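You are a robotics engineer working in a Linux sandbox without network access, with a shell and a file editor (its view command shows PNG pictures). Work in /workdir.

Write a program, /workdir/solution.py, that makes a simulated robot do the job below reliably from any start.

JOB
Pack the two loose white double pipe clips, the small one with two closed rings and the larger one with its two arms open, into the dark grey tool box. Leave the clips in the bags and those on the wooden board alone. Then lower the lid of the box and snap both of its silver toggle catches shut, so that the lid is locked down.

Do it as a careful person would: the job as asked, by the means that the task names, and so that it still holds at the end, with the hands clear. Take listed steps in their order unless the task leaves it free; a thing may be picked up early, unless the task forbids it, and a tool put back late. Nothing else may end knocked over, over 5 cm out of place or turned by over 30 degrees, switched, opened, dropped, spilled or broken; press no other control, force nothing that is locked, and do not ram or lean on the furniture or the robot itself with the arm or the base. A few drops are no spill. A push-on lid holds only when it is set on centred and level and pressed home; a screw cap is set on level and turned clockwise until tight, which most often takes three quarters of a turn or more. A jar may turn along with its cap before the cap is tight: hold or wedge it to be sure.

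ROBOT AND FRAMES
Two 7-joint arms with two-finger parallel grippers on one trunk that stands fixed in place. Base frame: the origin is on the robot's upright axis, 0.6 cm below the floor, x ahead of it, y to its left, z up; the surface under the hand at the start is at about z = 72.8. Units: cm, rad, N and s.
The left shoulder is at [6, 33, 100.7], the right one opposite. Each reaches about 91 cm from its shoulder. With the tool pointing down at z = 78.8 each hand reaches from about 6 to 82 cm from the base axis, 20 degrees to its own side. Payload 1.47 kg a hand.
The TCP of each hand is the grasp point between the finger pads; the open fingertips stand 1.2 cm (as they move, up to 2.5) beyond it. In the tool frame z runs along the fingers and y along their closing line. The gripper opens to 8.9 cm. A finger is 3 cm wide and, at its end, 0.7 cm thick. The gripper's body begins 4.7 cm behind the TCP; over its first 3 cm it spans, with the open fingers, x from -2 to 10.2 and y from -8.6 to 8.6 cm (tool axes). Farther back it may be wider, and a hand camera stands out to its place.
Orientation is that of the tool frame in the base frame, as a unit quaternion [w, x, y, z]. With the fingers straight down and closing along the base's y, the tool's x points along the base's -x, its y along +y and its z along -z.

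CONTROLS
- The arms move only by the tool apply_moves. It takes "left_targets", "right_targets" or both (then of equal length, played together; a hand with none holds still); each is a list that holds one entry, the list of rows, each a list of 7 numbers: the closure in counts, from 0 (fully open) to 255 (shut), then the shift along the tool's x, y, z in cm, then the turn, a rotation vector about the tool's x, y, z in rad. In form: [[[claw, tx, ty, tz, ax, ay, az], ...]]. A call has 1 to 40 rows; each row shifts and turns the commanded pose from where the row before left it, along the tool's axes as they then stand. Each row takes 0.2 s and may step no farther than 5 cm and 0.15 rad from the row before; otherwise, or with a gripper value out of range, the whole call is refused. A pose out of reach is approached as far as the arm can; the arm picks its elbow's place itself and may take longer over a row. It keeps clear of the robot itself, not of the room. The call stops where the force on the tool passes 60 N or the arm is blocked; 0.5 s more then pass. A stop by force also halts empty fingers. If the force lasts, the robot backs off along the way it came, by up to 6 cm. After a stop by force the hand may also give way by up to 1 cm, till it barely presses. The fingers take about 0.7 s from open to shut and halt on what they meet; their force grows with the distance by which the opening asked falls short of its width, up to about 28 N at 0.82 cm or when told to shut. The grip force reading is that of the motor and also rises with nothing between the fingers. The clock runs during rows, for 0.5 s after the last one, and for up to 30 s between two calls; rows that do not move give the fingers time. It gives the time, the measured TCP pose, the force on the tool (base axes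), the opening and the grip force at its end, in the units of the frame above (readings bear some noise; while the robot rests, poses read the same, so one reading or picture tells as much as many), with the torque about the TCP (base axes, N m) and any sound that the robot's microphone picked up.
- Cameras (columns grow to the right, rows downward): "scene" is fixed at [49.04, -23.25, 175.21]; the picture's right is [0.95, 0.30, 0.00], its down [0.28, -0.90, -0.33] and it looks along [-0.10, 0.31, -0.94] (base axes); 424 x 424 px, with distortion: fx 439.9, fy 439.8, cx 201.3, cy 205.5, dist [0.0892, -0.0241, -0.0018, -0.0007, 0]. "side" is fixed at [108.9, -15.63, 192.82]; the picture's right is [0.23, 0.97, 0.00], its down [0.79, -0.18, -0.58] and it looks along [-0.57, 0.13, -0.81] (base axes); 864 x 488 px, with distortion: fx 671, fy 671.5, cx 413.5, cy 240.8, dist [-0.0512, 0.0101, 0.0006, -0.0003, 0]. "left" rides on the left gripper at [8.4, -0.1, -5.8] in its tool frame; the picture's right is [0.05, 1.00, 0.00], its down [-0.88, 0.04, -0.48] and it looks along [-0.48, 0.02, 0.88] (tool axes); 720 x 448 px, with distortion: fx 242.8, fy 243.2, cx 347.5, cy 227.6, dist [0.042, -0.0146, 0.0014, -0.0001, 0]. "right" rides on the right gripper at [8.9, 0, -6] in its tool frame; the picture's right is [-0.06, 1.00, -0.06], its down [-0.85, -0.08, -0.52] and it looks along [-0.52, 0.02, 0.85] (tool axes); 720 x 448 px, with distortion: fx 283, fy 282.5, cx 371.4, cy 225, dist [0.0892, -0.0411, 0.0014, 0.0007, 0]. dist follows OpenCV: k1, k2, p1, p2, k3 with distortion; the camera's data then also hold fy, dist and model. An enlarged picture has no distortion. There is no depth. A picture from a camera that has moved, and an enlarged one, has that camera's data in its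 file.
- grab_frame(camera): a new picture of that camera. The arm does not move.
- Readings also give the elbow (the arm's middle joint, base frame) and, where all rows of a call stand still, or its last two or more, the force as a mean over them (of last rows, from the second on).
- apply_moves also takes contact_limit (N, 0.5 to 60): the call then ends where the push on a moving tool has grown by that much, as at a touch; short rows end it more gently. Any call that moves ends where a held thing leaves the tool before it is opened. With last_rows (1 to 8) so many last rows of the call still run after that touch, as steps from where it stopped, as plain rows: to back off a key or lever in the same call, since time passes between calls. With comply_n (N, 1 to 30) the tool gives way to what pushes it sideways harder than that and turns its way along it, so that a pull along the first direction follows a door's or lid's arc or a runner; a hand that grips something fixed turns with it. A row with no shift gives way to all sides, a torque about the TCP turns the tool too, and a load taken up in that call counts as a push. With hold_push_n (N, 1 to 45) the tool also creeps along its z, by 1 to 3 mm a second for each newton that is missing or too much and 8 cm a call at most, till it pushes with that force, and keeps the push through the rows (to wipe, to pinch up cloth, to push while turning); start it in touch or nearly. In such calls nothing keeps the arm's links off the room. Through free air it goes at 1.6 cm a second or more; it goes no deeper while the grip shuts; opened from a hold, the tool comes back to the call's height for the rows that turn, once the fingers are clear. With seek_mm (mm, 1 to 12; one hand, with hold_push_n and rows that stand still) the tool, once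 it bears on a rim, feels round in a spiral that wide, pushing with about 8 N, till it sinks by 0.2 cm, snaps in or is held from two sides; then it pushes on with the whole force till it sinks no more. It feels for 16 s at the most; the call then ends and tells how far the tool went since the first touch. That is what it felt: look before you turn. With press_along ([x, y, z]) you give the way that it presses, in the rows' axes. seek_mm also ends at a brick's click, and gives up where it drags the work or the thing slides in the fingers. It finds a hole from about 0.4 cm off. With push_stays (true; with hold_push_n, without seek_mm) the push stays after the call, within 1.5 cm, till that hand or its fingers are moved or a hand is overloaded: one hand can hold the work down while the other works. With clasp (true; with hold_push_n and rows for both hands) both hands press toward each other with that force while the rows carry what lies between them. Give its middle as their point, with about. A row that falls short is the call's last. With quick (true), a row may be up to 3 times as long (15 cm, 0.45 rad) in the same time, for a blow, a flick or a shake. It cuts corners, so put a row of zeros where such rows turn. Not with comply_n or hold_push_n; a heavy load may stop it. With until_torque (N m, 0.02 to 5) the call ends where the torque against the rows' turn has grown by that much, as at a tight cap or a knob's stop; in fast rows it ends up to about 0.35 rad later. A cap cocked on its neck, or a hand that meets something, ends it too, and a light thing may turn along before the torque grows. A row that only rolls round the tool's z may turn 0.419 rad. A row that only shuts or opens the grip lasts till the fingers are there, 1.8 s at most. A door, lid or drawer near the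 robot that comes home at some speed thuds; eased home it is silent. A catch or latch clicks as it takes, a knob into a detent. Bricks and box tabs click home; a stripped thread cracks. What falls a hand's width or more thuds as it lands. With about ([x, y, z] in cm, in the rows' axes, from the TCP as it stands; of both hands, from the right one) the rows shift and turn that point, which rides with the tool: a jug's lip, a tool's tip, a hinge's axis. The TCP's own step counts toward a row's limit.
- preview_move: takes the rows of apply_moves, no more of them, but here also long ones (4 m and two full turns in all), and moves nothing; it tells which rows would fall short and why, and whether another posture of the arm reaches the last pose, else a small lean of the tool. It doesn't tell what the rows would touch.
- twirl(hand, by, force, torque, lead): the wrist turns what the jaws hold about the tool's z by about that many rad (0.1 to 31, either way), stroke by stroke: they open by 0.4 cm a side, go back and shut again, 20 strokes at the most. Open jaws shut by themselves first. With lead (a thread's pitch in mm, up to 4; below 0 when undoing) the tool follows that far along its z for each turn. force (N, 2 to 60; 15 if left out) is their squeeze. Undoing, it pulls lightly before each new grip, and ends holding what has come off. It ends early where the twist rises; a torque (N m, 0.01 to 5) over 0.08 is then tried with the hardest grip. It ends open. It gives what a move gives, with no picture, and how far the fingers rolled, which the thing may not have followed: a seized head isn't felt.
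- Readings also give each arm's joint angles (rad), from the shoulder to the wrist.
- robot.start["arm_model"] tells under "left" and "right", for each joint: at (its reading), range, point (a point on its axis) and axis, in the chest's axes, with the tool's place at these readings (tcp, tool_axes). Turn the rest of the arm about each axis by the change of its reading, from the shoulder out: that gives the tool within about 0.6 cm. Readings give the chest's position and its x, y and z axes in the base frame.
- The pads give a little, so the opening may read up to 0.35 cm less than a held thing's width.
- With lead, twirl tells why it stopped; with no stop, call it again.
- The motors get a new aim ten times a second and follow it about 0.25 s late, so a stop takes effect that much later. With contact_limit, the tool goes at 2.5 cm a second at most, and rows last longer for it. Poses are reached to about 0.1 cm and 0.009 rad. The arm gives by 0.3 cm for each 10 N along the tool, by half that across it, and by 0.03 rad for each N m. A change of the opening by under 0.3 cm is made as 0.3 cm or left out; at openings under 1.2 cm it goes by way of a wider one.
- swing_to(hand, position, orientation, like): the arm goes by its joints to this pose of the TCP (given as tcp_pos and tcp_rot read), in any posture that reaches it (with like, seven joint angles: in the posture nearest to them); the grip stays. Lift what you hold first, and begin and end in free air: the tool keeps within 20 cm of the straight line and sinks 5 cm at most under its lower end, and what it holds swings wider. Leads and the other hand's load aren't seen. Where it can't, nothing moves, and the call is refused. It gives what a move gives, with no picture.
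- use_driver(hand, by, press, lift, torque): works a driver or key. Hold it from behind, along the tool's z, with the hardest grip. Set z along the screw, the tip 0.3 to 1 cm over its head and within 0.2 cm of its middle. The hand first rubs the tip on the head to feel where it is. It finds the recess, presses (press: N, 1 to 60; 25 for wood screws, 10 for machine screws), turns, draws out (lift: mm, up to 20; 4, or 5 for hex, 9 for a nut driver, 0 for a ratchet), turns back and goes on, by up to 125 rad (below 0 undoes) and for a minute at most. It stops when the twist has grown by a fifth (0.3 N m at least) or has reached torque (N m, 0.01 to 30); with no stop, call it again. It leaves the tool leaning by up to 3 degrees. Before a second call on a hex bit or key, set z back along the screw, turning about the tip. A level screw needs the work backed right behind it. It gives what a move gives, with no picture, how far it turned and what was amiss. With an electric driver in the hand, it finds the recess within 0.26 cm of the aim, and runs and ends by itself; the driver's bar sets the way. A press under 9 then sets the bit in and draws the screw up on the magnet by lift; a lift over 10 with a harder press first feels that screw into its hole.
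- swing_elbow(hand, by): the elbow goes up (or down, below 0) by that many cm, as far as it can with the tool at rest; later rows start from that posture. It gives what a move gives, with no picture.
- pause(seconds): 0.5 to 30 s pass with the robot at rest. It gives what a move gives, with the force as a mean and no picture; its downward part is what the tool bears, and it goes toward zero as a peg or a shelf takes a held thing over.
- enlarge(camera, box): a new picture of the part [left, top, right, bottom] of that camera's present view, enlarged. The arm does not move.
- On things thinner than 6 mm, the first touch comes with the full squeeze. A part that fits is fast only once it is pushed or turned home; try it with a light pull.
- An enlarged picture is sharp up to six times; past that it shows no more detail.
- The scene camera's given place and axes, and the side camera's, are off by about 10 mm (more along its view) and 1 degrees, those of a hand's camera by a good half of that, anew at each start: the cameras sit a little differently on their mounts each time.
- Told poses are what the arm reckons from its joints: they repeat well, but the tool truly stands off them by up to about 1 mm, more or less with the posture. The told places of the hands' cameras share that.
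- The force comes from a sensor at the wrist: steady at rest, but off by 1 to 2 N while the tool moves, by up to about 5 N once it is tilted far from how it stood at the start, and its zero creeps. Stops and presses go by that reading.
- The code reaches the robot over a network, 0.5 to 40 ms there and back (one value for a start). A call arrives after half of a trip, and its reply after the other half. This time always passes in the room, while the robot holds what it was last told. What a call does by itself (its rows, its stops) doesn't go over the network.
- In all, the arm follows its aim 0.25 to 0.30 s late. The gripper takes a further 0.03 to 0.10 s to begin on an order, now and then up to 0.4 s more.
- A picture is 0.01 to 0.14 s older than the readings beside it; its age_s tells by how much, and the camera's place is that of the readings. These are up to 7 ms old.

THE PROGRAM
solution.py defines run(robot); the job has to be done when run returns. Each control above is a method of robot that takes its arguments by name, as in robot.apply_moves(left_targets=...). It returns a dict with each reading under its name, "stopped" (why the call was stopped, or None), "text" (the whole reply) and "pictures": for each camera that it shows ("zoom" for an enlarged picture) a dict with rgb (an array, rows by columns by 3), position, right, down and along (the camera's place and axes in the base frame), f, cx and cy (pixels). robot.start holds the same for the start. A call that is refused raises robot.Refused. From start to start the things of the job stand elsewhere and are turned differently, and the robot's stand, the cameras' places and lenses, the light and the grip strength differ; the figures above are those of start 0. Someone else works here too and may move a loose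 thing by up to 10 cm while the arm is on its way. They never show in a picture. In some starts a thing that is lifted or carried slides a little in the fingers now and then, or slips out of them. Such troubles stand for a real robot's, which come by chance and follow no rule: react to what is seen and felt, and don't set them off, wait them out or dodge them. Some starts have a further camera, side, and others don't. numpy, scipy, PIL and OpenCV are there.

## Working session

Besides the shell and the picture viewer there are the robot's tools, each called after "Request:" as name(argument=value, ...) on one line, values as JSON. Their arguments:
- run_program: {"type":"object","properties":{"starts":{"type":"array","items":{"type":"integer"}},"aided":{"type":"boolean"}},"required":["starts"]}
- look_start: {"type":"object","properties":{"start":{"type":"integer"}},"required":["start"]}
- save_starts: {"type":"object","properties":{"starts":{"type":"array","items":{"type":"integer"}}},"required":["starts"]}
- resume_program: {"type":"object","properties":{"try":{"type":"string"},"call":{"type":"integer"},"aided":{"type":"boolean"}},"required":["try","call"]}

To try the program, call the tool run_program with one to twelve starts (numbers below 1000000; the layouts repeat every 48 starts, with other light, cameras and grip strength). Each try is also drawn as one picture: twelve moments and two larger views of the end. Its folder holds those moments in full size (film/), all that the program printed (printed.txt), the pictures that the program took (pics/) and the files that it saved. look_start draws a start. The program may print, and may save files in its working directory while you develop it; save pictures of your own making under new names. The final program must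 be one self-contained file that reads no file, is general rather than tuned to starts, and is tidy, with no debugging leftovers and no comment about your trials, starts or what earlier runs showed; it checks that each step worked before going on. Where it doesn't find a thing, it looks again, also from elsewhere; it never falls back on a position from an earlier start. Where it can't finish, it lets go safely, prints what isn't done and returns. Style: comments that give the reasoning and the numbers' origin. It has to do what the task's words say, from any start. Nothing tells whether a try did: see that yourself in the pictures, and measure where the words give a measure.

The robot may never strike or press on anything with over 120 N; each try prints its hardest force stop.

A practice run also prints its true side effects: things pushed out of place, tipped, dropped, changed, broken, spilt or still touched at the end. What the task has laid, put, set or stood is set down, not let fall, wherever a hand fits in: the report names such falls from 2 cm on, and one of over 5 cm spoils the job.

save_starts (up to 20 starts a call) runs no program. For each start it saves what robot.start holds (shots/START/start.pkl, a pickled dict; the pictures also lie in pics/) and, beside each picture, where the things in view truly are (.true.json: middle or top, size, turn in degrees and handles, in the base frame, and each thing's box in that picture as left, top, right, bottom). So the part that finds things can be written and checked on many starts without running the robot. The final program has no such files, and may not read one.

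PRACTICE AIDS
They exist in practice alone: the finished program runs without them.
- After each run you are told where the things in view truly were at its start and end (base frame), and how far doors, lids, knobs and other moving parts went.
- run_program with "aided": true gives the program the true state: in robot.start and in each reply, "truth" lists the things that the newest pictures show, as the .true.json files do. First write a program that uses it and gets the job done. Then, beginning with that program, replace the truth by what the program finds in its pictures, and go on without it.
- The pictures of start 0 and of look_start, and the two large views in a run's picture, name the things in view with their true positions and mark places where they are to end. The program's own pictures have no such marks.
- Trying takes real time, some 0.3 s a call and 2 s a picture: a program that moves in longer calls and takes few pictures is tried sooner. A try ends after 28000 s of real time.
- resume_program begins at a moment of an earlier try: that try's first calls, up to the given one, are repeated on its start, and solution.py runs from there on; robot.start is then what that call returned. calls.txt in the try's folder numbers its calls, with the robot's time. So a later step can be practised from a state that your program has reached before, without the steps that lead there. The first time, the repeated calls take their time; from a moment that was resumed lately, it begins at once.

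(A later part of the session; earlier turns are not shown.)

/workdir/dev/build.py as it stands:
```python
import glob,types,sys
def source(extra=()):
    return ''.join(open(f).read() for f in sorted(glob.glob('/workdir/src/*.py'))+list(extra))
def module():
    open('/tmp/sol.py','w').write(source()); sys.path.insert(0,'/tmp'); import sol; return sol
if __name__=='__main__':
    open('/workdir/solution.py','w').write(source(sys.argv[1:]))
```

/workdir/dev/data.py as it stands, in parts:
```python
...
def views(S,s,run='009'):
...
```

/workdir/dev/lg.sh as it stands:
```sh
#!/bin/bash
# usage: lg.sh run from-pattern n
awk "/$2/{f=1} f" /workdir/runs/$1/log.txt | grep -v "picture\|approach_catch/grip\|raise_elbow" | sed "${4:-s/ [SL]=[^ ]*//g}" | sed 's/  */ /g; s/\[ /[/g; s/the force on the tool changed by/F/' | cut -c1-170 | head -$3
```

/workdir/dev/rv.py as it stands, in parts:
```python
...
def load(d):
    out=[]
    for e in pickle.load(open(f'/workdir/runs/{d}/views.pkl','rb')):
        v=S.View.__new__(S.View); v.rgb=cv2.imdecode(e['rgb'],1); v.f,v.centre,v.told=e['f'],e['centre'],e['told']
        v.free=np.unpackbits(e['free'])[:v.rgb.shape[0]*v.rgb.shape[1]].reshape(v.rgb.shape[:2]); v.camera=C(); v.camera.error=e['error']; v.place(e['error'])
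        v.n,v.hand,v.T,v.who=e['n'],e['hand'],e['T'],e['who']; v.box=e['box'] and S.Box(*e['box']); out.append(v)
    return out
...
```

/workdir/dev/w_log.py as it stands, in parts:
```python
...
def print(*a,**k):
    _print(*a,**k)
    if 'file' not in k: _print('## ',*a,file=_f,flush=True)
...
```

Request:
run_program(starts=[960,1923,2884,3846,5768,6741,7705,8669,10590,11552,12514,13475])

```text
start 960: the program ran to its end; ended at 250 s after 140 calls; force stops 0; side effects: none; picture: runs/027_start960/film.png
truly, at the start (base frame, cm): small double pipe clip middle [56.5, -10.6, 73.5], turned -84.0 degrees; tool box top [52.2, 15.1, 73.2], turned -83.0 degrees; large double pipe clip middle [42.8, -20.5, 73.5], turned 75.0 degrees; tool box lid middle [69.7, 17.3, 95.1], turned to 105.0 degrees (shut 0.0, open 105.0); left tool box catch middle [37.2, 24.6, 82.6], turned to 80.0 degrees (shut 0.0, open 80.0); right tool box catch middle [40.1, 2.1, 82.6], turned to 80.0 degrees (shut 0.0, open 80.0)
truly, at the end (base frame, cm): small double pipe clip middle [56.7, 0.6, 73.9], turned 127.0 degrees; tool box top [52.1, 15.0, 73.2], turned -83.0 degrees; large double pipe clip middle [52.7, 10.1, 73.9], turned -83.0 degrees; tool box lid middle [51.7, 15.0, 89.5], turned to -0.0 degrees (shut 0.0, open 105.0); left tool box catch middle [39.4, 24.9, 85.4], turned to 0.0 degrees (shut 0.0, open 80.0); right tool box catch middle [42.2, 2.3, 85.4], turned to 0.0 degrees (shut 0.0, open 80.0)
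truly, parts that move: tool box lid turns from 0 (shut) to 105 (open) degrees: 105 at the start, -0 to 105 on the way, -0 at the end; left tool box catch turns from 0 (shut) to 80 (open) degrees: 80 at the start, 0 to 80 on the way, 0 at the end; right tool box catch turns from 0 (shut) to 80 (open) degrees: 80 at the start, -0 to 80 on the way, 0 at the end; small loose clip right lid turns from 0 (shut) to 150 (open) degrees: -0 at the start, -0 to -0 on the way, -0 at the end; small loose clip left lid turns from 0 (shut) to 150 (open) degrees: -0 at the start, -0 to -0 on the way, -0 at the end; large loose clip right lid turns from 0 (shut) to 150 (open) degrees: 70 at the start, 70 to 70 on the way, 70 at the end; large clip jaw turns from -5 (shut) to 20 (open) degrees: -5 at the start, -5 to -5 on the way, -5 at the end; large clip jaw turns from -5 (shut) to 20 (open) degrees: -5 at the start, -5 to -5 on the way, -5 at the end
Both clips are in the box, the lid is down and both catches have clicked shut.

start 1923: the program ran to its end; ended at 251 s after 143 calls; force stops 0; side effects: none; picture: runs/027_start1923/film.png
truly, at the start (base frame, cm): small double pipe clip middle [52.4, -25.4, 79.1], turned 15.0 degrees; tool box top [46.7, 5.4, 78.8], turned -86.0 degrees; large double pipe clip middle [50.7, -32.8, 79.2], turned 75.0 degrees; tool box lid middle [65.4, 6.7, 101.2], turned to 105.0 degrees (shut 0.0, open 105.0); left tool box catch middle [31.4, 16.7, 87.7], turned to 80.0 degrees (shut 0.0, open 80.0); right tool box catch middle [33.2, -8.1, 87.7], turned to 80.0 degrees (shut 0.0, open 80.0); tool box middle [46.7, 5.4, 84.3], turned -86.0 degrees
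truly, at the end (base frame, cm): small double pipe clip middle [45.9, -8.8, 79.5], turned 64.0 degrees; tool box top [47.1, 5.5, 78.8], turned -86.0 degrees; large double pipe clip middle [47.2, 2.6, 79.6], turned -115.0 degrees; tool box lid middle [46.6, 5.4, 94.3], turned to -0.0 degrees (shut 0.0, open 105.0); left tool box catch middle [33.7, 16.9, 90.4], turned to 0.0 degrees (shut 0.0, open 80.0); right tool box catch middle [35.7, -7.9, 90.4], turned to 0.0 degrees (shut 0.0, open 80.0)
truly, parts that move: tool box lid turns from 0 (shut) to 105 (open) degrees: 105 at the start, -0 to 105 on the way, -0 at the end; left tool box catch turns from 0 (shut) to 80 (open) degrees: 80 at the start, 0 to 80 on the way, 0 at the end; right tool box catch turns from 0 (shut) to 80 (open) degrees: 80 at the start, -0 to 80 on the way, 0 at the end; large loose clip right lid turns from 0 (shut) to 150 (open) degrees: 70 at the start, 70 to 70 on the way, 70 at the end; small loose clip left lid turns from 0 (shut) to 150 (open) degrees: -0 at the start, -0 to -0 on the way, -0 at the end; large clip jaw turns from -5 (shut) to 20 (open) degrees: -5 at the start, -5 to -5 on the way, -5 at the end; large clip jaw turns from -5 (shut) to 20 (open) degrees: -5 at the start, -5 to -5 on the way, -5 at the end; large loose clip left lid turns from 0 (shut) to 150 (open) degrees: 97 at the start, 97 to 97 on the way, 97 at the end
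Both clips are in the box, the lid is down and both catches have clicked shut.

start 2884: the program ran to its end; ended at 261 s after 161 calls; force stops 0; side effects: the hand isn't clear of tool box catch left; picture: runs/027_start2884/film.png
truly, at the start (base frame, cm): small double pipe clip middle [38.3, -43.0, 79.9], turned -144.0 degrees; tool box top [48.6, 12.6, 79.5], turned -95.0 degrees; large double pipe clip middle [43.6, -21.8, 79.9], turned 167.0 degrees; tool box lid middle [66.5, 11.0, 101.4], turned to 105.0 degrees (shut 0.0, open 105.0); left tool box catch middle [35.9, 25.4, 88.6], turned to 80.0 degrees (shut 0.0, open 80.0); right tool box catch middle [33.8, 2.1, 88.6], turned to 80.0 degrees (shut 0.0, open 80.0)
truly, at the end (base frame, cm): small double pipe clip middle [48.0, 2.1, 80.3], turned 54.0 degrees; tool box top [49.0, 12.7, 79.5], turned -96.0 degrees; large double pipe clip middle [46.4, 12.9, 80.3], turned -36.0 degrees; tool box lid middle [48.5, 12.7, 95.3], turned to -0.0 degrees (shut 0.0, open 105.0); left tool box catch middle [36.9, 25.7, 90.3], turned to 43.4 degrees (shut 0.0, open 80.0); right tool box catch middle [36.2, 2.2, 91.4], turned to 0.0 degrees (shut 0.0, open 80.0); large loose clip left lid middle [44.9, 17.0, 80.3], turned to 97.0 degrees (shut 0.0, open 150.0); tool box middle [49.0, 12.7, 85.1], turned -96.0 degrees; large loose clip right lid middle [50.4, 13.2, 80.3], turned to 70.0 degrees (shut 0.0, open 150.0); wide waste pipe middle [69.3, 15.8, 81.3], turned -90.0 degrees; front right small clip lid middle [67.1, 38.8, 83.7], turned to -0.0 degrees (shut 0.0, open 150.0); small loose clip right lid middle [47.9, 4.6, 80.3], turned to -0.0 degrees (shut 0.0, open 150.0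); back right small clip lid middle [71.0, 37.7, 83.7], turned to -0.0 degrees (shut 0.0, open 150.0); small loose clip left lid middle [45.6, 1.4, 80.3], turned to -0.0 degrees (shut 0.0, open 150.0); front right large clip lid middle [76.0, 36.1, 84.3], turned to -0.0 degrees (shut 0.0, open 150.0); large clip jaw middle [77.2, 35.7, 83.5], turned to -5.0 degrees (shut -5.0, open 20.0)
truly, parts that move: tool box lid turns from 0 (shut) to 105 (open) degrees: 105 at the start, -0 to 105 on the way, -0 at the end; left tool box catch turns from 0 (shut) to 80 (open) degrees: 80 at the start, 43.4 to 80 on the way, 43.4 at the end; right tool box catch turns from 0 (shut) to 80 (open) degrees: 80 at the start, 0 to 80 on the way, 0 at the end; large loose clip right lid turns from 0 (shut) to 150 (open) degrees: 70 at the start, 70 to 70 on the way, 70 at the end; small loose clip left lid turns from 0 (shut) to 150 (open) degrees: -0 at the start, -0 to -0 on the way, -0 at the end; large loose clip left lid turns from 0 (shut) to 150 (open) degrees: 97 at the start, 97 to 97 on the way, 97 at the end; small clip jaw turns from -5 (shut) to 20 (open) degrees: -5 at the start, -5 to -5 on the way, -5 at the end; small clip jaw turns from -5 (shut) to 20 (open) degrees: -5 at the start, -5 to -5 on the way, -5 at the end
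Setback: the box may have been moved.
Setback: a catch did not click.
Setback: the left hand found no way back.
Setback: the left hand found no way back.
Setback: the left hand found no way back.
Setback: the left hand found no way back.
Setback: the left hand found no way back.
Not done: snap the second catch shut; take the hands away.

start 3846: the program ran to its end; ended at 236 s after 143 calls; force stops 0; side effects: none; picture: runs/027_start3846/film.png
truly, at the start (base frame, cm): small double pipe clip middle [50.1, -16.3, 71.9], turned 134.0 degrees; tool box top [58.9, 11.1, 71.6], turned -75.0 degrees; large double pipe clip middle [60.2, -14.0, 72.0], turned -91.0 degrees; tool box lid middle [74.3, 15.3, 91.5], turned to 105.0 degrees (shut 0.0, open 105.0); left tool box catch middle [44.3, 17.8, 80.3], turned to 80.0 degrees (shut 0.0, open 80.0); right tool box catch middle [49.7, -2.0, 80.3], turned to 80.0 degrees (shut 0.0, open 80.0)
truly, at the end (base frame, cm): small double pipe clip middle [61.1, 5.6, 72.3], turned 105.0 degrees; tool box top [59.0, 11.4, 71.6], turned -75.0 degrees; large double pipe clip middle [57.9, 16.0, 72.3], turned -76.0 degrees; tool box lid middle [58.6, 11.3, 86.5], turned to -0.0 degrees (shut 0.0, open 105.0); left tool box catch middle [46.5, 18.7, 82.8], turned to 0.0 degrees (shut 0.0, open 80.0); right tool box catch middle [51.8, -1.1, 82.8], turned to 0.0 degrees (shut 0.0, open 80.0)
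truly, parts that move: tool box lid turns from 0 (shut) to 105 (open) degrees: 105 at the start, -0 to 105 on the way, -0 at the end; left tool box catch turns from 0 (shut) to 80 (open) degrees: 80 at the start, 0 to 80 on the way, 0 at the end; right tool box catch turns from 0 (shut) to 80 (open) degrees: 80 at the start, 0 to 80 on the way, 0 at the end; small loose clip right lid turns from 0 (shut) to 150 (open) degrees: -0 at the start, -0 to -0 on the way, -0 at the end; small clip jaw turns from -5 (shut) to 20 (open) degrees: -5 at the start, -5 to -5 on the way, -5 at the end; small loose clip left lid turns from 0 (shut) to 150 (open) degrees: -0 at the start, -0 to -0 on the way, -0 at the end; large clip jaw turns from -5 (shut) to 20 (open) degrees: -5 at the start, -5 to -5 on the way, -5 at the end; large clip jaw turns from -5 (shut) to 20 (open) degrees: -5 at the start, -5 to -5 on the way, -5 at the end
Both clips are in the box, the lid is down and both catches have clicked shut.

start 5768: the program ran to its end; ended at 278 s after 151 calls; force stops 0; side effects: none; picture: runs/027_start5768/film.png
truly, at the start (base frame, cm): small double pipe clip middle [53.0, -19.8, 81.0], turned 68.0 degrees; tool box top [59.4, 19.8, 80.6], turned -79.0 degrees; large double pipe clip middle [60.1, -8.8, 81.1], turned 15.0 degrees; tool box lid middle [77.3, 23.1, 103.3], turned to 105.0 degrees (shut 0.0, open 105.0); left tool box catch middle [43.5, 28.7, 90.4], turned to 80.0 degrees (shut 0.0, open 80.0); right tool box catch middle [47.8, 5.7, 90.4], turned to 80.0 degrees (shut 0.0, open 80.0)
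truly, at the end (base frame, cm): small double pipe clip middle [61.6, 10.1, 81.4], turned 129.0 degrees; tool box top [59.4, 19.9, 80.6], turned -80.0 degrees; large double pipe clip middle [59.6, 19.8, 81.5], turned -20.0 degrees; tool box lid middle [58.9, 19.8, 97.5], turned to -0.0 degrees (shut 0.0, open 105.0); left tool box catch middle [45.8, 29.3, 93.3], turned to 0.0 degrees (shut 0.0, open 80.0); right tool box catch middle [49.9, 6.3, 93.3], turned to 0.0 degrees (shut 0.0, open 80.0)
truly, parts that move: tool box lid turns from 0 (shut) to 105 (open) degrees: 105 at the start, -0 to 105 on the way, -0 at the end; left tool box catch turns from 0 (shut) to 80 (open) degrees: 80 at the start, -0 to 80 on the way, 0 at the end; right tool box catch turns from 0 (shut) to 80 (open) degrees: 80 at the start, -0 to 80 on the way, 0 at the end; large loose clip left lid turns from 0 (shut) to 150 (open) degrees: 97 at the start, 97 to 97 on the way, 97 at the end; small loose clip left lid turns from 0 (shut) to 150 (open) degrees: -0 at the start, -0 to -0 on the way, -0 at the end; small clip jaw turns from -5 (shut) to 20 (open) degrees: -5 at the start, -5 to -5 on the way, -5 at the end; small loose clip right lid turns from 0 (shut) to 150 (open) degrees: -0 at the start, -0 to -0 on the way, -0 at the end; small clip jaw turns from -5 (shut) to 20 (open) degrees: -5 at the start, -5 to -5 on the way, -5 at the end
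Both clips are in the box, the lid is down and both catches have clicked shut.

start 6741: the program ran to its end; ended at 292 s after 151 calls; force stops 0; side effects: none; picture: runs/027_start6741/film.png
truly, at the start (base frame, cm): small double pipe clip middle [56.3, -15.7, 83.8], turned -93.0 degrees; tool box top [55.0, 15.7, 83.5], turned -84.0 degrees; large double pipe clip middle [50.7, -35.7, 83.8], turned 129.0 degrees; tool box lid middle [74.9, 17.6, 108.1], turned to 105.0 degrees (shut 0.0, open 105.0); left tool box catch middle [38.4, 27.0, 94.0], turned to 80.0 degrees (shut 0.0, open 80.0); right tool box catch middle [41.0, 1.3, 94.0], turned to 80.0 degrees (shut 0.0, open 80.0)
truly, at the end (base frame, cm): small double pipe clip middle [53.8, -0.2, 84.2], turned 65.0 degrees; tool box top [55.2, 15.0, 83.5], turned -85.0 degrees; large double pipe clip middle [52.5, 11.9, 84.3], turned -25.0 degrees; tool box lid middle [54.6, 15.0, 101.7], turned to -0.0 degrees (shut 0.0, open 105.0); left tool box catch middle [41.1, 26.7, 97.1], turned to 0.0 degrees (shut 0.0, open 80.0); right tool box catch middle [43.5, 1.0, 97.1], turned to 0.0 degrees (shut 0.0, open 80.0)
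truly, parts that move: tool box lid turns from 0 (shut) to 105 (open) degrees: 105 at the start, -0 to 105 on the way, -0 at the end; left tool box catch turns from 0 (shut) to 80 (open) degrees: 80 at the start, -0 to 80 on the way, 0 at the end; right tool box catch turns from 0 (shut) to 80 (open) degrees: 80 at the start, -0 to 80 on the way, 0 at the end; small loose clip right lid turns from 0 (shut) to 150 (open) degrees: -0 at the start, -0 to -0 on the way, -0 at the end; small loose clip left lid turns from 0 (shut) to 150 (open) degrees: -0 at the start, -0 to -0 on the way, -0 at the end; large loose clip right lid turns from 0 (shut) to 150 (open) degrees: 70 at the start, 70 to 70 on the way, 70 at the end; large clip jaw turns from -5 (shut) to 20 (open) degrees: -5 at the start, -5 to -5 on the way, -5 at the end; large clip jaw turns from -5 (shut) to 20 (open) degrees: -5 at the start, -5 to -5 on the way, -5 at the end
Both clips are in the box, the lid is down and both catches have clicked shut.

start 7705: the program ran to its end; ended at 236 s after 138 calls; force stops 0; side effects: none; picture: runs/027_start7705/film.png
truly, at the start (base frame, cm): small double pipe clip middle [63.7, -42.7, 72.9], turned -102.0 degrees; tool box top [53.2, 14.6, 72.6], turned -97.0 degrees; large double pipe clip middle [45.4, -33.1, 73.0], turned 28.0 degrees; tool box lid middle [69.9, 12.5, 93.2], turned to 105.0 degrees (shut 0.0, open 105.0); left tool box catch middle [41.6, 27.1, 81.2], turned to 80.0 degrees (shut 0.0, open 80.0); right tool box catch middle [38.9, 5.3, 81.2], turned to 80.0 degrees (shut 0.0, open 80.0)
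truly, at the end (base frame, cm): small double pipe clip middle [52.3, 5.0, 73.3], turned 52.0 degrees; tool box top [53.1, 14.5, 72.6], turned -97.0 degrees; large double pipe clip middle [53.3, 17.1, 73.4], turned -97.0 degrees; tool box lid middle [52.6, 14.6, 87.5], turned to -0.0 degrees (shut 0.0, open 105.0); left tool box catch middle [43.5, 26.7, 83.8], turned to 0.0 degrees (shut 0.0, open 80.0); right tool box catch middle [40.8, 4.9, 83.8], turned to 0.0 degrees (shut 0.0, open 80.0)
truly, parts that move: tool box lid turns from 0 (shut) to 105 (open) degrees: 105 at the start, -0 to 105 on the way, -0 at the end; left tool box catch turns from 0 (shut) to 80 (open) degrees: 80 at the start, 0 to 80 on the way, 0 at the end; right tool box catch turns from 0 (shut) to 80 (open) degrees: 80 at the start, 0 to 80 on the way, 0 at the end; small clip jaw turns from -5 (shut) to 20 (open) degrees: -5 at the start, -5 to -5 on the way, -5 at the end; small loose clip right lid turns from 0 (shut) to 150 (open) degrees: -0 at the start, -0 to -0 on the way, -0 at the end; small clip jaw turns from -5 (shut) to 20 (open) degrees: -5 at the start, -5 to -5 on the way, -5 at the end; small loose clip left lid turns from 0 (shut) to 150 (open) degrees: -0 at the start, -0 to -0 on the way, -0 at the end; large push-fit elbow collet slides from 0 (shut) to 1 (open) mm: -0 at the start, -0 to -0 on the way, -0 at the end
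Both clips are in the box, the lid is down and both catches have clicked shut.

start 8669: the program ran to its end; ended at 266 s after 162 calls; force stops 0; side effects: none; picture: runs/027_start8669/film.png
truly, at the start (base frame, cm): small double pipe clip middle [54.3, -12.5, 82.1], turned 23.0 degrees; tool box top [52.9, 21.3, 81.8], turned -83.0 degrees; large double pipe clip middle [44.3, -30.4, 82.2], turned 30.0 degrees; tool box lid middle [72.2, 23.6, 106.2], turned to 105.0 degrees (shut 0.0, open 105.0); left tool box catch middle [36.5, 31.8, 92.5], turned to 80.0 degrees (shut 0.0, open 80.0); right tool box catch middle [39.5, 7.2, 92.5], turned to 80.0 degrees (shut 0.0, open 80.0)
truly, at the end (base frame, cm): small double pipe clip middle [51.5, 10.1, 82.6], turned 126.0 degrees; tool box top [52.8, 21.0, 81.8], turned -84.0 degrees; large double pipe clip middle [50.4, 20.7, 82.6], turned -22.0 degrees; tool box lid middle [52.3, 21.0, 100.3], turned to -0.0 degrees (shut 0.0, open 105.0); left tool box catch middle [39.1, 32.0, 95.7], turned to 0.0 degrees (shut 0.0, open 80.0); right tool box catch middle [41.8, 7.3, 95.7], turned to 0.0 degrees (shut 0.0, open 80.0)
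truly, parts that move: tool box lid turns from 0 (shut) to 105 (open) degrees: 105 at the start, -0 to 105 on the way, -0 at the end; left tool box catch turns from 0 (shut) to 80 (open) degrees: 80 at the start, 0 to 80 on the way, 0 at the end; right tool box catch turns from 0 (shut) to 80 (open) degrees: 80 at the start, 0 to 80 on the way, 0 at the end; small clip jaw turns from -5 (shut) to 20 (open) degrees: -5 at the start, -5 to -5 on the way, -5 at the end; small loose clip left lid turns from 0 (shut) to 150 (open) degrees: -0 at the start, -0 to -0 on the way, -0 at the end; small loose clip right lid turns from 0 (shut) to 150 (open) degrees: -0 at the start, -0 to -0 on the way, -0 at the end; small clip jaw turns from -5 (shut) to 20 (open) degrees: -5 at the start, -5 to -5 on the way, -5 at the end; large loose clip right lid turns from 0 (shut) to 150 (open) degrees: 70 at the start, 70 to 70 on the way, 70 at the end
Both clips are in the box, the lid is down and both catches have clicked shut.

start 10590: the program ran to its end; ended at 259 s after 153 calls; force stops 0; side effects: none; picture: runs/027_start10590/film.png
truly, at the start (base frame, cm): small double pipe clip middle [61.9, -27.8, 82.5], turned -51.0 degrees; tool box top [59.5, 8.5, 82.2], turned -90.0 degrees; large double pipe clip middle [44.7, -24.8, 82.5], turned -56.0 degrees; tool box lid middle [79.7, 8.6, 107.3], turned to 105.0 degrees (shut 0.0, open 105.0); left tool box catch middle [43.9, 21.3, 93.1], turned to 80.0 degrees (shut 0.0, open 80.0); right tool box catch middle [44.1, -4.6, 93.1], turned to 80.0 degrees (shut 0.0, open 80.0)
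truly, at the end (base frame, cm): small double pipe clip middle [56.3, -2.4, 83.0], turned 120.0 degrees; tool box top [59.2, 8.5, 82.2], turned -90.0 degrees; large double pipe clip middle [56.1, 8.6, 83.0], turned -30.0 degrees; tool box lid middle [58.7, 8.5, 101.0], turned to -0.0 degrees (shut 0.0, open 105.0); left tool box catch middle [46.2, 21.5, 96.3], turned to 0.0 degrees (shut 0.0, open 80.0); right tool box catch middle [46.3, -4.4, 96.3], turned to 0.0 degrees (shut 0.0, open 80.0)
truly, parts that move: tool box lid turns from 0 (shut) to 105 (open) degrees: 105 at the start, -0 to 105 on the way, -0 at the end; left tool box catch turns from 0 (shut) to 80 (open) degrees: 80 at the start, 0 to 80 on the way, 0 at the end; right tool box catch turns from 0 (shut) to 80 (open) degrees: 80 at the start, -0 to 80 on the way, 0 at the end; small clip jaw turns from -5 (shut) to 20 (open) degrees: -5 at the start, -5 to -5 on the way, -5 at the end; small loose clip left lid turns from 0 (shut) to 150 (open) degrees: -0 at the start, -0 to -0 on the way, -0 at the end; large loose clip right lid turns from 0 (shut) to 150 (open) degrees: 70 at the start, 70 to 70 on the way, 70 at the end; small loose clip right lid turns from 0 (shut) to 150 (open) degrees: -0 at the start, -0 to -0 on the way, -0 at the end; small clip jaw turns from -5 (shut) to 20 (open) degrees: -5 at the start, -5 to -5 on the way, -5 at the end
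Both clips are in the box, the lid is down and both catches have clicked shut.

start 11552: the program ran to its end; ended at 246 s after 150 calls; force stops 0; side effects: none; picture: runs/027_start11552/film.png
truly, at the start (base frame, cm): small double pipe clip middle [47.0, -27.0, 73.6], turned -142.0 degrees; tool box top [61.6, 10.1, 73.3], turned -84.0 degrees; large double pipe clip middle [58.0, -20.9, 73.6], turned -30.0 degrees; tool box lid middle [77.7, 11.9, 94.2], turned to 105.0 degrees (shut 0.0, open 105.0); left tool box catch middle [48.2, 18.7, 83.1], turned to 80.0 degrees (shut 0.0, open 80.0); right tool box catch middle [50.4, -1.2, 83.1], turned to 80.0 degrees (shut 0.0, open 80.0)
truly, at the end (base frame, cm): small double pipe clip middle [62.8, 4.2, 74.0], turned 96.0 degrees; tool box top [61.8, 10.2, 73.3], turned -84.0 degrees; large double pipe clip middle [61.3, 14.1, 74.1], turned -57.0 degrees; tool box lid middle [61.4, 10.1, 90.1], turned to -0.0 degrees (shut 0.0, open 105.0); left tool box catch middle [50.8, 19.1, 85.9], turned to 0.0 degrees (shut 0.0, open 80.0); right tool box catch middle [52.8, -0.8, 85.9], turned to 0.0 degrees (shut 0.0, open 80.0)
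truly, parts that move: tool box lid turns from 0 (shut) to 105 (open) degrees: 105 at the start, -0 to 105 on the way, -0 at the end; left tool box catch turns from 0 (shut) to 80 (open) degrees: 80 at the start, 0 to 80 on the way, 0 at the end; right tool box catch turns from 0 (shut) to 80 (open) degrees: 80 at the start, 0 to 80 on the way, 0 at the end; small loose clip right lid turns from 0 (shut) to 150 (open) degrees: -0 at the start, -0 to -0 on the way, -0 at the end; small loose clip left lid turns from 0 (shut) to 150 (open) degrees: -0 at the start, -0 to -0 on the way, -0 at the end; large loose clip left lid turns from 0 (shut) to 150 (open) degrees: 97 at the start, 97 to 97 on the way, 97 at the end; large clip jaw turns from -5 (shut) to 20 (open) degrees: -5 at the start, -5 to -5 on the way, -5 at the end; large clip jaw turns from -5 (shut) to 20 (open) degrees: -5 at the start, -5 to -5 on the way, -5 at the end
Both clips are in the box, the lid is down and both catches have clicked shut.

start 12514: the program ran to its end; ended at 238 s after 134 calls; force stops 0; side effects: none; picture: runs/027_start12514/film.png
truly, at the start (base frame, cm): small double pipe clip middle [51.2, -35.9, 74.0], turned 170.0 degrees; tool box top [50.3, 2.0, 73.7], turned 86.0 degrees; large double pipe clip middle [49.4, -22.3, 74.1], turned 67.0 degrees; tool box lid middle [33.8, 3.2, 94.3], turned to 105.0 degrees (shut 0.0, open 105.0); left tool box catch middle [62.3, -9.7, 82.5], turned to 80.0 degrees (shut 0.0, open 80.0); right tool box catch middle [63.9, 11.7, 82.5], turned to 80.0 degrees (shut 0.0, open 80.0)
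truly, at the end (base frame, cm): small double pipe clip middle [46.7, -6.9, 74.4], turned -62.0 degrees; tool box top [49.8, 2.0, 73.7], turned 87.0 degrees; large double pipe clip middle [49.8, 4.2, 74.4], turned 57.0 degrees; tool box lid middle [50.3, 1.9, 88.9], turned to -0.0 degrees (shut 0.0, open 105.0); left tool box catch middle [59.9, -9.4, 85.1], turned to 0.0 degrees (shut 0.0, open 80.0); right tool box catch middle [61.1, 12.1, 85.1], turned to 0.0 degrees (shut 0.0, open 80.0)
truly, parts that move: tool box lid turns from 0 (shut) to 105 (open) degrees: 105 at the start, -0 to 105 on the way, -0 at the end; left tool box catch turns from 0 (shut) to 80 (open) degrees: 80 at the start, 0 to 80 on the way, 0 at the end; right tool box catch turns from 0 (shut) to 80 (open) degrees: 80 at the start, 0 to 80 on the way, 0 at the end; small loose clip right lid turns from 0 (shut) to 150 (open) degrees: -0 at the start, -0 to -0 on the way, -0 at the end; small loose clip left lid turns from 0 (shut) to 150 (open) degrees: -0 at the start, -0 to -0 on the way, -0 at the end; large loose clip left lid turns from 0 (shut) to 150 (open) degrees: 97 at the start, 97 to 97 on the way, 97 at the end; large clip jaw turns from -5 (shut) to 20 (open) degrees: -5 at the start, -5 to -5 on the way, -5 at the end; large loose clip right lid turns from 0 (shut) to 150 (open) degrees: 70 at the start, 70 to 70 on the way, 70 at the end
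Both clips are in the box, the lid is down and both catches have clicked shut.

start 13475: the program ran to its end; ended at 525 s after 216 calls; force stops 0; side effects: none; picture: runs/027_start13475/film.png
truly, at the start (base frame, cm): small double pipe clip middle [62.2, -33.2, 79.7], turned 60.0 degrees; tool box top [65.6, 12.2, 79.4], turned -90.0 degrees; large double pipe clip middle [53.3, -24.3, 79.8], turned 84.0 degrees; tool box lid middle [84.6, 12.3, 102.2], turned to 105.0 degrees (shut 0.0, open 105.0); left tool box catch middle [50.8, 24.6, 88.6], turned to 80.0 degrees (shut 0.0, open 80.0); right tool box catch middle [51.0, -0.5, 88.6], turned to 80.0 degrees (shut 0.0, open 80.0)
truly, at the end (base frame, cm): small double pipe clip middle [63.5, 1.4, 80.1], turned 124.0 degrees; tool box top [65.1, 12.5, 79.4], turned -86.0 degrees; large double pipe clip middle [62.2, 12.6, 80.2], turned -24.0 degrees; tool box lid middle [84.1, 13.8, 102.2], turned to 105.0 degrees (shut 0.0, open 105.0); left tool box catch middle [49.6, 24.0, 88.6], turned to 80.0 degrees (shut 0.0, open 80.0); right tool box catch middle [51.4, -1.0, 88.6], turned to 80.0 degrees (shut 0.0, open 80.0)
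truly, parts that move: tool box lid turns from 0 (shut) to 105 (open) degrees: 105 at the start, 54.5 to 105 on the way, 105 at the end; left tool box catch turns from 0 (shut) to 80 (open) degrees: 80 at the start, 80 to 80 on the way, 80 at the end; right tool box catch turns from 0 (shut) to 80 (open) degrees: 80 at the start, 80 to 80 on the way, 80 at the end; small loose clip left lid turns from 0 (shut) to 150 (open) degrees: -0 at the start, -0 to -0 on the way, -0 at the end; small clip jaw turns from -5 (shut) to 20 (open) degrees: -5 at the start, -5 to -5 on the way, -5 at the end; small loose clip right lid turns from 0 (shut) to 150 (open) degrees: -0 at the start, -0 to -0 on the way, -0 at the end; large loose clip left lid turns from 0 (shut) to 150 (open) degrees: 97 at the start, 97 to 97 on the way, 97 at the end; large clip jaw turns from -5 (shut) to 20 (open) degrees: -5 at the start, -5 to -5 on the way, -5 at the end
Setback: the second hand found no way to the lid.
Setback: the second hand found no way to the lid.
Setback: the second hand found no way to the lid.
Setback: the second hand found no way to the lid.
Setback: the lid was not gripped.
Not done: lower the lid; snap the first catch shut; snap the second catch shut; take the hands away.
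```

```bash
cd /workdir && tail -32 runs/027_start2884/log.txt | sed 's/  */ /g' | cut -c1-230
```

```text
136 t219 approach_catch/park/aim L 3 [ 34.16 40.69 125.23] F [ 0.5 -1.1 -0.5] op 8.88 
137 t221 approach_catch/park/raise_elbow L 0 [ 34.17 40.66 125.23] F [ 0.1 -1.1 -0.7] op 8.88 
138 t222 snap/approach_catch/grip L 1 [ 34.16 40.68 125.22] F [ 0.1 -0.9 -0.6] op 0.0 
139 t224 snap/approach_catch/grip R 1 [ 33.05 -8.79 122.76] F [-0.3 -0.5 1.3] op 0.0 
140 approach_catch/route/accepts PREVIEW right right hand would fall short: row 19, 20, 21, 22 (row 19: the arm would meet the other arm; short by 4.1 cm and 0.0 rad; another posture of the arm reaches the last pose)
141 approach_catch/route/accepts PREVIEW right right hand would fall short: row 16, 17, 18, 19 (row 16: the arm would meet the other arm; short by 4.2 cm and 0.0 rad; another posture of the arm reaches the last pose)
142 approach_catch/route/accepts PREVIEW right right hand would fall short: row 20, 21, 22, 23 (row 20: the arm would meet the other arm; short by 4.1 cm and 0.0 rad; another posture of the arm reaches the last pose)
143 approach_catch/route/accepts PREVIEW right right hand would fall short: row 18, 19, 20, 21 (row 18: the arm would meet the other arm; short by 2.3 cm and 0.0 rad; another posture of the arm reaches the last pose)
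144 approach_catch/route/accepts PREVIEW right right hand would fall short: row 14, 15, 16 (row 14: the arm would meet the other arm; short by 10.0 cm and 0.0 rad; another posture of the arm reaches the last pose)
145 approach_catch/route/accepts PREVIEW right right hand would fall short: row 17, 18, 19 (row 17: the arm would meet the other arm; short by 10.0 cm and 0.0 rad; another posture of the arm reaches the last pose)
147 t229 approach_catch/park/aim R 9 [ 33.16 -39.56 127.64] F [ 0.1 -0.2 1.4] op 0.0 
148 t230 approach_catch/park/raise_elbow R 0 [ 33.19 -39.51 127.68] F [ 0.4 -0.3 1. ] op 0.0 
150 t238 snap/approach_catch L 36 [28.61 24.05 92.09] F [ 1.3 0.8 -0.2] op 0.0 
152 t243 snap/approach_catch R 20 [ 54.21 22.97 103.46] F [-0.2 -0.4 0.5] op 0.0 
 > approach_catch z [-0.75 0.39 -0.54] holder [-0.26 0.11 0.49] z [-0.36 0.26 -0.89] (4.8s)
154 t248 snap/feel R 23 [54.18 22.96 99.56] F [ 0.3 -0.5 1.9] op 0.0 STOP:the force on the tool changed by 
 > feel 0.08 (0.0s)
155 t249 snap/bear_down R 5 [54.11 22.9 99.54] F [-3.8 -2. 31.1] op 0.0 
156 t253 snap L 32 [32.12 23.89 87.78] F [ 1.4 0.6 -0.1] op 0.0 STOP:the force on the tool changed by 
157 t255 snap L 28 [32.32 23.82 87.71] F [ 1.3 0.4 -0.3] op 0.0 STOP:the force on the tool changed by 
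158 t257 snap L 28 [32.37 23.77 87.75] F [ 1.4 0.4 -0.5] op 0.0 STOP:the force on the tool changed by 
159 t259 snap/ease_off L 4 [31.7 23.79 94.46] F [ 1.4 0.6 -0.4] op 0.0 
160 t260 snap/ease_off R 2 [54.28 22.71 99.55] F [ 1.9 -0.1 5.2] op 0.0 
161 t261 snap/ease_off R 2 [ 54.05 23.1 103.04] F [ 0.3 -0.7 0.3] op 0.0 
## Setback: a catch did not click.
## Setback: the left hand found no way back.
## Setback: the left hand found no way back.
## Setback: the left hand found no way back.
## Setback: the left hand found no way back.
## Setback: the left hand found no way back.
## Not done: snap the second catch shut; take the hands away.
END {} cpu 75
```

```bash
cd /workdir && dev/lg.sh 027_start13475 'lower_lid' 38 | cut -c1-260; ls runs/027_start2884/film
```

```text
77 t116 lower_lid/inspect_box/aim L 1 [50.08 31.04 124.27] F [0.1 0.5 0.6] op 8.88 
79 t119 lower_lid/inspect_box/aim R 10 [50.55 -9.06 122.64] F [0.2 -0.9 0. ] op 8.83 
 > refit_box [65.6 12.3 0.54 44.73 12.22 104.49] z79.02 sup 0.92 (0.1s)
83 t122 approach_lid/park/aim R 10 [35.97 -38.97 125.93] F [0.1 -0.3 -0.4] op 8.83 
86 t127 lower_lid/approach_lid L 9 [77.73 35.09 113.77] F [-0.3 0.5 0.5] op 8.88 
 > refit_box [65.49 12.26 0.73 44.74 12.23 105.68] z79.02 sup 0.71 (0.1s)
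89 t129 lower_lid/take_lid/grip L 1 [77.78 34.98 113.76] F [-0.3 0.5 0.6] op 3.01 
90 t132 lower_lid/take_lid L 3 [81.78 34.54 109.19] F [0. 0.6 0.4] op 3.01 
91 t133 lower_lid/take_lid/grip L 1 [81.79 34.5 109.18] F [-0.9 -0.7 0.4] op 0.45 
92 t140 lower_lid/swing_lid L 13 [66.39 34.34 106.26] F [0.9 -1.5 -1.1] op 0.48 
94 t143 lower_lid/inspect_box/aim R 9 [50.52 -8.96 122.65] F [0.4 -1.3 -0.2] op 8.83 
 > refit_box [59.39 6.82 0.89 44.73 12.22 -0. ] z79.02 sup 0.72 (33.0s)
## Setback: the second hand found no way to the lid.
97 t180 regroup/put_lid_back L 14 [81.61 34.83 109.19] F [-4.7 -1.4 -0.8] op 0.45 
98 t181 regroup/put_lid_back/grip L 1 [81.63 34.87 109.14] F [-0.4 0.8 0.8] op 3.01 
99 t184 regroup/put_lid_back L 8 [77.16 35.3 114.54] F [-0.5 0.7 0.7] op 3.01 
101 t186 regroup/park/aim L 12 [35.98 40.18 124.94] F [-0.5 0.5 1. ] op 3.01 
103 t189 regroup/grip L 1 [36.01 40.23 124.93] F [-0.4 0.6 0.9] op 8.83 
105 t190 lower_lid/inspect_box/aim L 5 [43.78 26.13 124.16] F [-0.8 0.9 0.9] op 8.83 
107 t192 lower_lid/inspect_box/aim R 3 [44.01 -14.35 122.8 ] F [0.5 -0.5 0. ] op 8.83 
 > refit_box [65.54 12.41 1.39 44.73 12.22 104.56] z79.02 sup 0.94 (17.2s)
111 t211 approach_lid/park/aim R 7 [35.93 -38.96 125.95] F [0.4 -0.8 0.4] op 8.83 
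113 t214 lower_lid/approach_lid L 10 [77.55 35.4 113.8 ] F [-0.8 1. 1.1] op 8.83 
 > refit_box [65.45 12.37 1.54 44.74 12.23 105.6 ] z79.02 sup 0.68 (0.1s)
116 t215 lower_lid/take_lid/grip L 1 [77.54 35.41 113.76] F [-0.5 0.8 0.8] op 3.04 
117 t218 lower_lid/take_lid L 3 [81.47 34.98 109.16] F [-0.4 1.1 1.1] op 3.04 
118 t219 lower_lid/take_lid/grip L 1 [81.43 34.85 109.2 ] F [-1.1 -1.1 1.1] op 0.45 
119 t226 lower_lid/swing_lid L 13 [66.06 34.49 106.3 ] F [0.2 1.3 -0.7] op 0.48 
121 t229 lower_lid/inspect_box/aim R 9 [50.46 -8.96 122.6 ] F [0.6 -0.7 0.1] op 8.83 
 > refit_box [59.54 6.86 1.7 44.73 12.22 -0. ] z79.02 sup 0.73 (28.8s)
## Setback: the second hand found no way to the lid.
124 t265 regroup/put_lid_back L 14 [81.19 35.08 109.18] F [-4.1 -0.8 1.2] op 0.45 
125 t266 regroup/put_lid_back/grip L 1 [81.28 35.23 109.22] F [-0.4 0.8 0.7] op 3.01 
126 t268 regroup/put_lid_back L 7 [76.7 35.6 114.42] F [-0.5 0.8 0.9] op 3.01 
128 t271 regroup/park/aim L 12 [36.08 40.13 125.21] F [-0.5 0.8 1.2] op 3.01 
129 t272 regroup/grip L 1 [36.08 40.14 125.1 ] F [-0.3 0.9 0.9] op 8.88 
131 t274 lower_lid/inspect_box/aim L 5 [43.93 26.11 124.09] F [-0.4 0.9 0.8] op 8.88 
133 t275 lower_lid/inspect_box/aim R 3 [44.21 -14.43 122.79] F [0.8 -0.8 0.2] op 8.83 
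00_0s.png
01_23s.png
02_34s.png
03_59s.png
04_81s.png
05_100s.png
06_120s.png
07_134s.png
08_168s.png
09_203s.png
10_226s.png
11_261s.png
```

```bash
cd /workdir && cat > dev/p_dbg.py <<'E'

def run(robot):
    s=robot.start
    print(s['text'][:1100])
    import pickle; pickle.dump({k:v for k,v in s.items() if k!='pictures'},open('st.pkl','wb'))
    ims=[]
    for c in ('scene','side','left','right'):
        try: ims.append(robot.grab_frame(camera=c)['pictures'][c]['rgb'])
        except robot.Refused: pass
    ims=[cv2.resize(i,(int(i.shape[1]*448/i.shape[0]),448)) for i in ims]
    a,b=np.hstack(ims[:-2]),np.hstack(ims[-2:]); w=max(a.shape[1],b.shape[1])
    cv2.imwrite('all.png',np.vstack([np.pad(x,((0,0),(0,w-x.shape[1]),(0,0))) for x in (a,b)])[...,::-1])
E
python3 dev/build.py dev/p_dbg.py
```

```text
(no output)
```

Request:
resume_program(try="027_start2884", call=156, aided=true)

```text
start 2884: the program ran to its end; ended at 253 s after 4 calls; force stops 0; side effects: tool box lid is still touched; picture: runs/028_start2884/film.png
truly, at the start (base frame, cm): small double pipe clip middle [38.3, -43.0, 79.9], turned -144.0 degrees; tool box top [48.6, 12.6, 79.5], turned -95.0 degrees; large double pipe clip middle [43.6, -21.8, 79.9], turned 167.0 degrees; tool box lid middle [66.5, 11.0, 101.4], turned to 105.0 degrees (shut 0.0, open 105.0); left tool box catch middle [35.9, 25.4, 88.6], turned to 80.0 degrees (shut 0.0, open 80.0); right tool box catch middle [33.8, 2.1, 88.6], turned to 80.0 degrees (shut 0.0, open 80.0)
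truly, at the end (base frame, cm): tool box lid middle [48.4, 12.7, 95.3], turned to -0.0 degrees (shut 0.0, open 105.0); left tool box catch middle [36.2, 25.6, 89.0], turned to 73.0 degrees (shut 0.0, open 80.0); right tool box catch middle [36.1, 2.1, 91.4], turned to 0.0 degrees (shut 0.0, open 80.0); tool box middle [48.9, 12.7, 85.1], turned -95.0 degrees; wide waste pipe middle [69.3, 15.8, 81.3], turned -90.0 degrees; front right small clip lid middle [67.1, 38.8, 83.7], turned to -0.0 degrees (shut 0.0, open 150.0); small clip jaw middle [66.2, 39.1, 83.1], turned to -5.0 degrees (shut -5.0, open 20.0); back right small clip lid middle [71.0, 37.7, 83.7], turned to -0.0 degrees (shut 0.0, open 150.0); front right large clip lid middle [76.0, 36.1, 84.3], turned to -0.0 degrees (shut 0.0, open 150.0); large clip jaw middle [77.2, 35.7, 83.5], turned to -5.0 degrees (shut -5.0, open 20.0); large clip jaw middle [78.4, 35.4, 83.5], turned to -5.0 degrees (shut -5.0, open 20.0); back right large clip lid middle [79.6, 35.0, 84.3], turned to -0.0 degrees (shut 0.0, open 150.0); narrow waste pipe middle [78.5, 9.9, 81.0], turned -90.0 degrees; sundries drawer middle [65.2, 13.9, 69.4], slid to 0.0 (shut 0.0, open 35.4); long plastic pipe middle [73.1, 44.6, 82.8], turned -107.0 degrees; pipe clip board middle [75.7, 43.8, 81.5], turned -107.0 degrees
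truly, parts that move: tool box lid turns from 0 (shut) to 105 (open) degrees: 105 at the start, -0 to 105 on the way, -0 at the end; left tool box catch turns from 0 (shut) to 80 (open) degrees: 80 at the start, 73 to 80 on the way, 73 at the end; right tool box catch turns from 0 (shut) to 80 (open) degrees: 80 at the start, 0 to 80 on the way, 0 at the end; large loose clip right lid turns from 0 (shut) to 150 (open) degrees: 70 at the start, 70 to 70 on the way, 70 at the end; small loose clip left lid turns from 0 (shut) to 150 (open) degrees: -0 at the start, -0 to -0 on the way, -0 at the end; large loose clip left lid turns from 0 (shut) to 150 (open) degrees: 97 at the start, 97 to 97 on the way, 97 at the end; small loose clip right lid turns from 0 (shut) to 150 (open) degrees: -0 at the start, -0 to -0 on the way, -0 at the end; large push-fit coupler collet slides from 0 (shut) to 1 (open) mm: -0 at the start, -0 to -0 on the way, -0 at the end
time: 253.3
left_tcp_pos: [32.11, 23.89, 87.76]
left_tcp_rot: [0.192, 0.125, 0.868, 0.441]
left_force: [1.4, 0.6, -0.1]
left_moment: [-0.04, 0.1, 0.11]
left_opening: 0.0
left_finger_force: 22.4
left_joint angles: [0.538, -0.199, 0.469, 2.73, -0.84, 1.267, -1.897]
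left_elbow: [3.8, 31.6, 130.31]
right_tcp_pos: [54.51, 22.8, 99.51]
right_tcp_rot: [-0.104, 0.88, 0.399, 0.235]
right_force: [0.9, -0.7, 43.1]
right_still pressing with: 45
right_moment: [-0.03, -0.01, 0.0]
right_opening: 0.0
right_finger_force: 21.6
right_joint angles: [-1.693, -0.773, 2.239, 1.318, 0.794, 0.838, -0.396]
right_elbow: [12.9, -10.92, 119.4]
left joints allow a turn about the tool's z of: [1.047, -6.283]
chest position: [-0.07, -0.03, 100.71]
chest axes: [[1.0, 0.0, 0.0007], [0.0, 1.0, 0.0003], [-0.0007, -0.0003, 1.0]]
stopped in row 7 (left hand): the force on the tool changed by as much as was asked; the commanded pose now lies on the row's line, as far along as the tool got
```

View /workdir/runs/028_start2884/all.png

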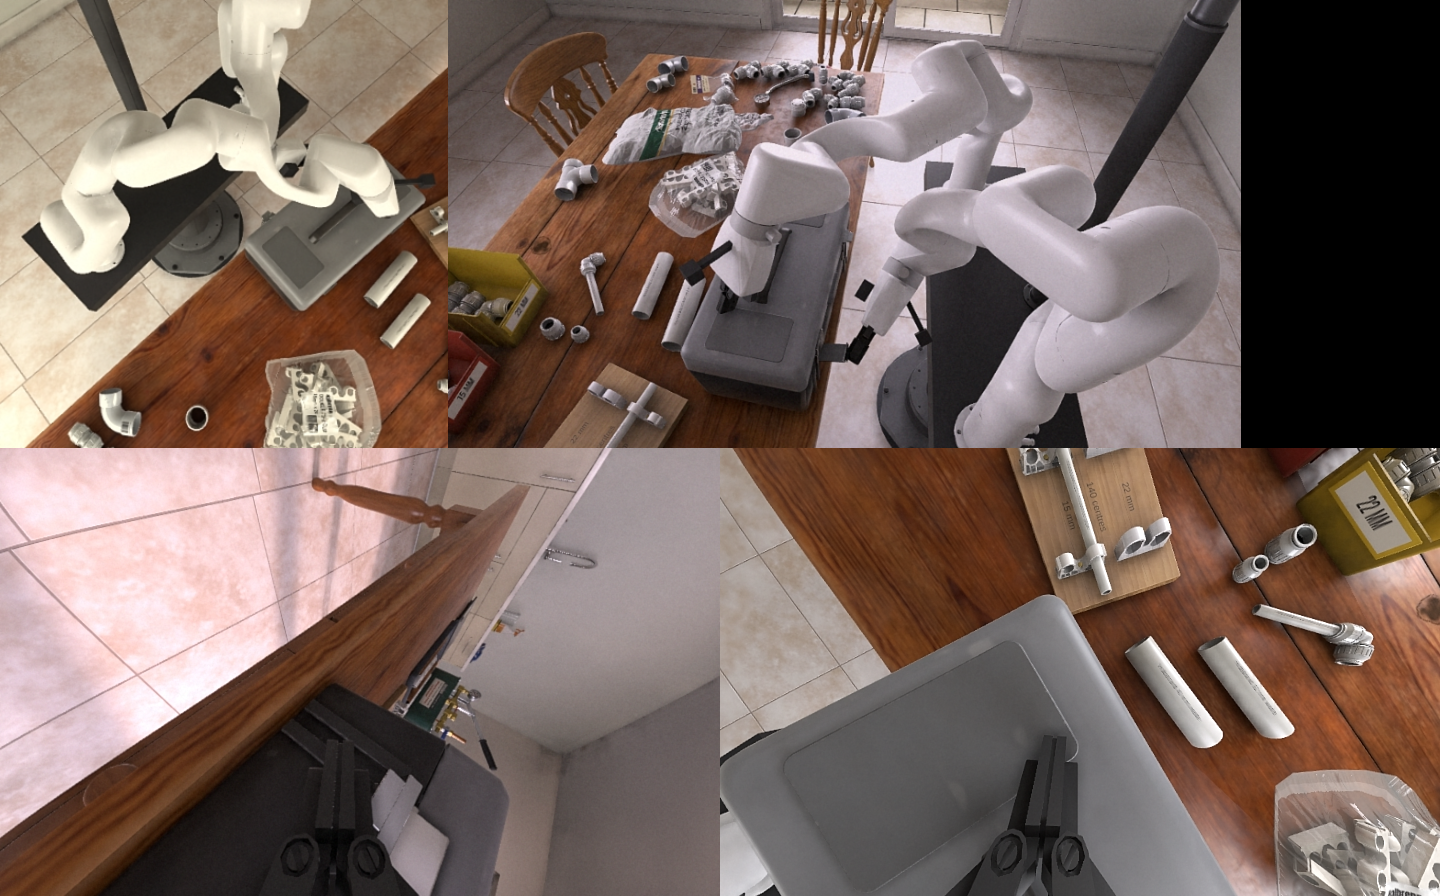

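```bash
cd /workdir && cat dev/rv.py; cat > /tmp/a.py <<'E'
import sys; sys.path.insert(0,'/workdir/dev')
from rv import *
np.set_printoptions(precision=2,suppress=True,linewidth=200)
D=pickle.load(open('/workdir/runs/027_start13475/views.pkl','rb'))
print([(i,d['n'],d['hand'][0]) for i,d in enumerate(D) if 85<d['n']<125])
E
python3 /tmp/a.py; grep -h -A2 "swing_lid" runs/0{17,18,19,25,27}*/log.txt | grep -A1 inspect >/dev/null; for f in runs/0{17,18,19,25,27}*/log.txt; do grep -A5 swing_lid $f | grep refit | sed "s|^|$f|"; done | cut -c1-140
```

```text
"""Views saved by the wrapper."""
import sys,pickle,glob,cv2,numpy as np; sys.path.insert(0,'/workdir/dev')
import build; S=build.module(); from ov import truebox; from mont import mont
np.set_printoptions(precision=2,suppress=True,linewidth=200)
class C: pass
def load(d):
    out=[]
    for e in pickle.load(open(f'/workdir/runs/{d}/views.pkl','rb')):
        v=S.View.__new__(S.View); v.rgb=cv2.imdecode(e['rgb'],1); v.f,v.centre,v.told=e['f'],e['centre'],e['told']
        v.free=np.unpackbits(e['free'])[:v.rgb.shape[0]*v.rgb.shape[1]].reshape(v.rgb.shape[:2]); v.camera=C(); v.camera.error=e['error']; v.place(e['error'])
        v.n,v.hand,v.T,v.who=e['n'],e['hand'],e['T'],e['who']; v.box=e['box'] and S.Box(*e['box']); out.append(v)
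    return out
def true_box(v,s):
    tb=truebox(s); (x,y),yaw,_=v.T['B']
    return S.Box([x,y,tb[3] if abs((np.degrees(tb[3])-90-yaw+180)%360-180)<.8 else np.radians(yaw+90),tb[4],tb[5],np.radians(v.T['lid'])],tb[2])
def draw(v,b,crop=True,gamma=.7,k=2):
    im=cv2.resize((255*(v.rgb[...,::-1]/255)**gamma).astype('u1'),None,fx=k,fy=k,interpolation=cv2.INTER_CUBIC)
    n=S.edge_marks(b,v,.6)[0]; P=(v.project(b.edges())+.5)*k-.5
    for p in P[n]: cv2.line(im,tuple((p[0]*.7+p[1]*.3).round().astype(int).tolist()),tuple((p[0]*.3+p[1]*.7).round().astype(int).tolist()),(0,255,0),1)
    lo=np.maximum(P.reshape(-1,2).min(0)-40,0).astype(int); hi=(P.reshape(-1,2).max(0)+40).astype(int)
    return im[lo[1]:hi[1],lo[0]:hi[0]] if crop else im
[(22, 87, 'l'), (23, 88, 'r'), (24, 95, 'l'), (25, 96, 'r'), (26, 108, 'l'), (27, 109, 'r'), (28, 114, 'l'), (29, 115, 'r'), (30, 122, 'l'), (31, 123, 'r')]
runs/017_start27/log.txt   > refit_box [53.42 37.3  14.94 40.93 12.07 55.94] z78.06 sup 0.76 (0.1s)
runs/018_start16/log.txt   > refit_box [60.   16.63  6.97 35.88 10.71 55.83] z71.27 sup 0.74 (0.1s)
runs/018_start22/log.txt   > refit_box [58.13 11.62  5.64 44.06 13.68 56.42] z79.52 sup 0.72 (0.1s)
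runs/027_start10590/log.txt   > refit_box [59.41  8.59  0.64 46.03 14.52 54.98] z81.81 sup 0.89 (0.1s)
runs/027_start13475/log.txt   > refit_box [59.39  6.82  0.89 44.73 12.22 -0.  ] z79.02 sup 0.72 (33.0s)
runs/027_start13475/log.txt   > refit_box [59.54  6.86  1.7  44.73 12.22 -0.  ] z79.02 sup 0.73 (28.8s)
runs/027_start13475/log.txt   > refit_box [59.91  6.99  1.25 44.73 12.21 -0.01] z79.02 sup 0.75 (28.9s)
runs/027_start13475/log.txt   > refit_box [59.99  6.94  2.14 44.73 12.22 -0.  ] z79.02 sup 0.85 (28.0s)
runs/027_start13475/log.txt   > refit_box [55.72  8.46  4.17 44.74 12.22 51.68] z79.02 sup 0.71 (15.8s)
runs/027_start5768/log.txt   > refit_box [59.48 19.49 10.34 41.92 12.85 55.53] z80.25 sup 0.67 (33.9s)
runs/027_start6741/log.txt   > refit_box [55.2  15.72  5.23 46.27 13.79 57.12] z83.07 sup 0.70 (28.6s)
runs/027_start8669/log.txt   > refit_box [52.76 21.05  6.96 44.5  14.09 56.98] z81.37 sup 0.75 (0.1s)
```

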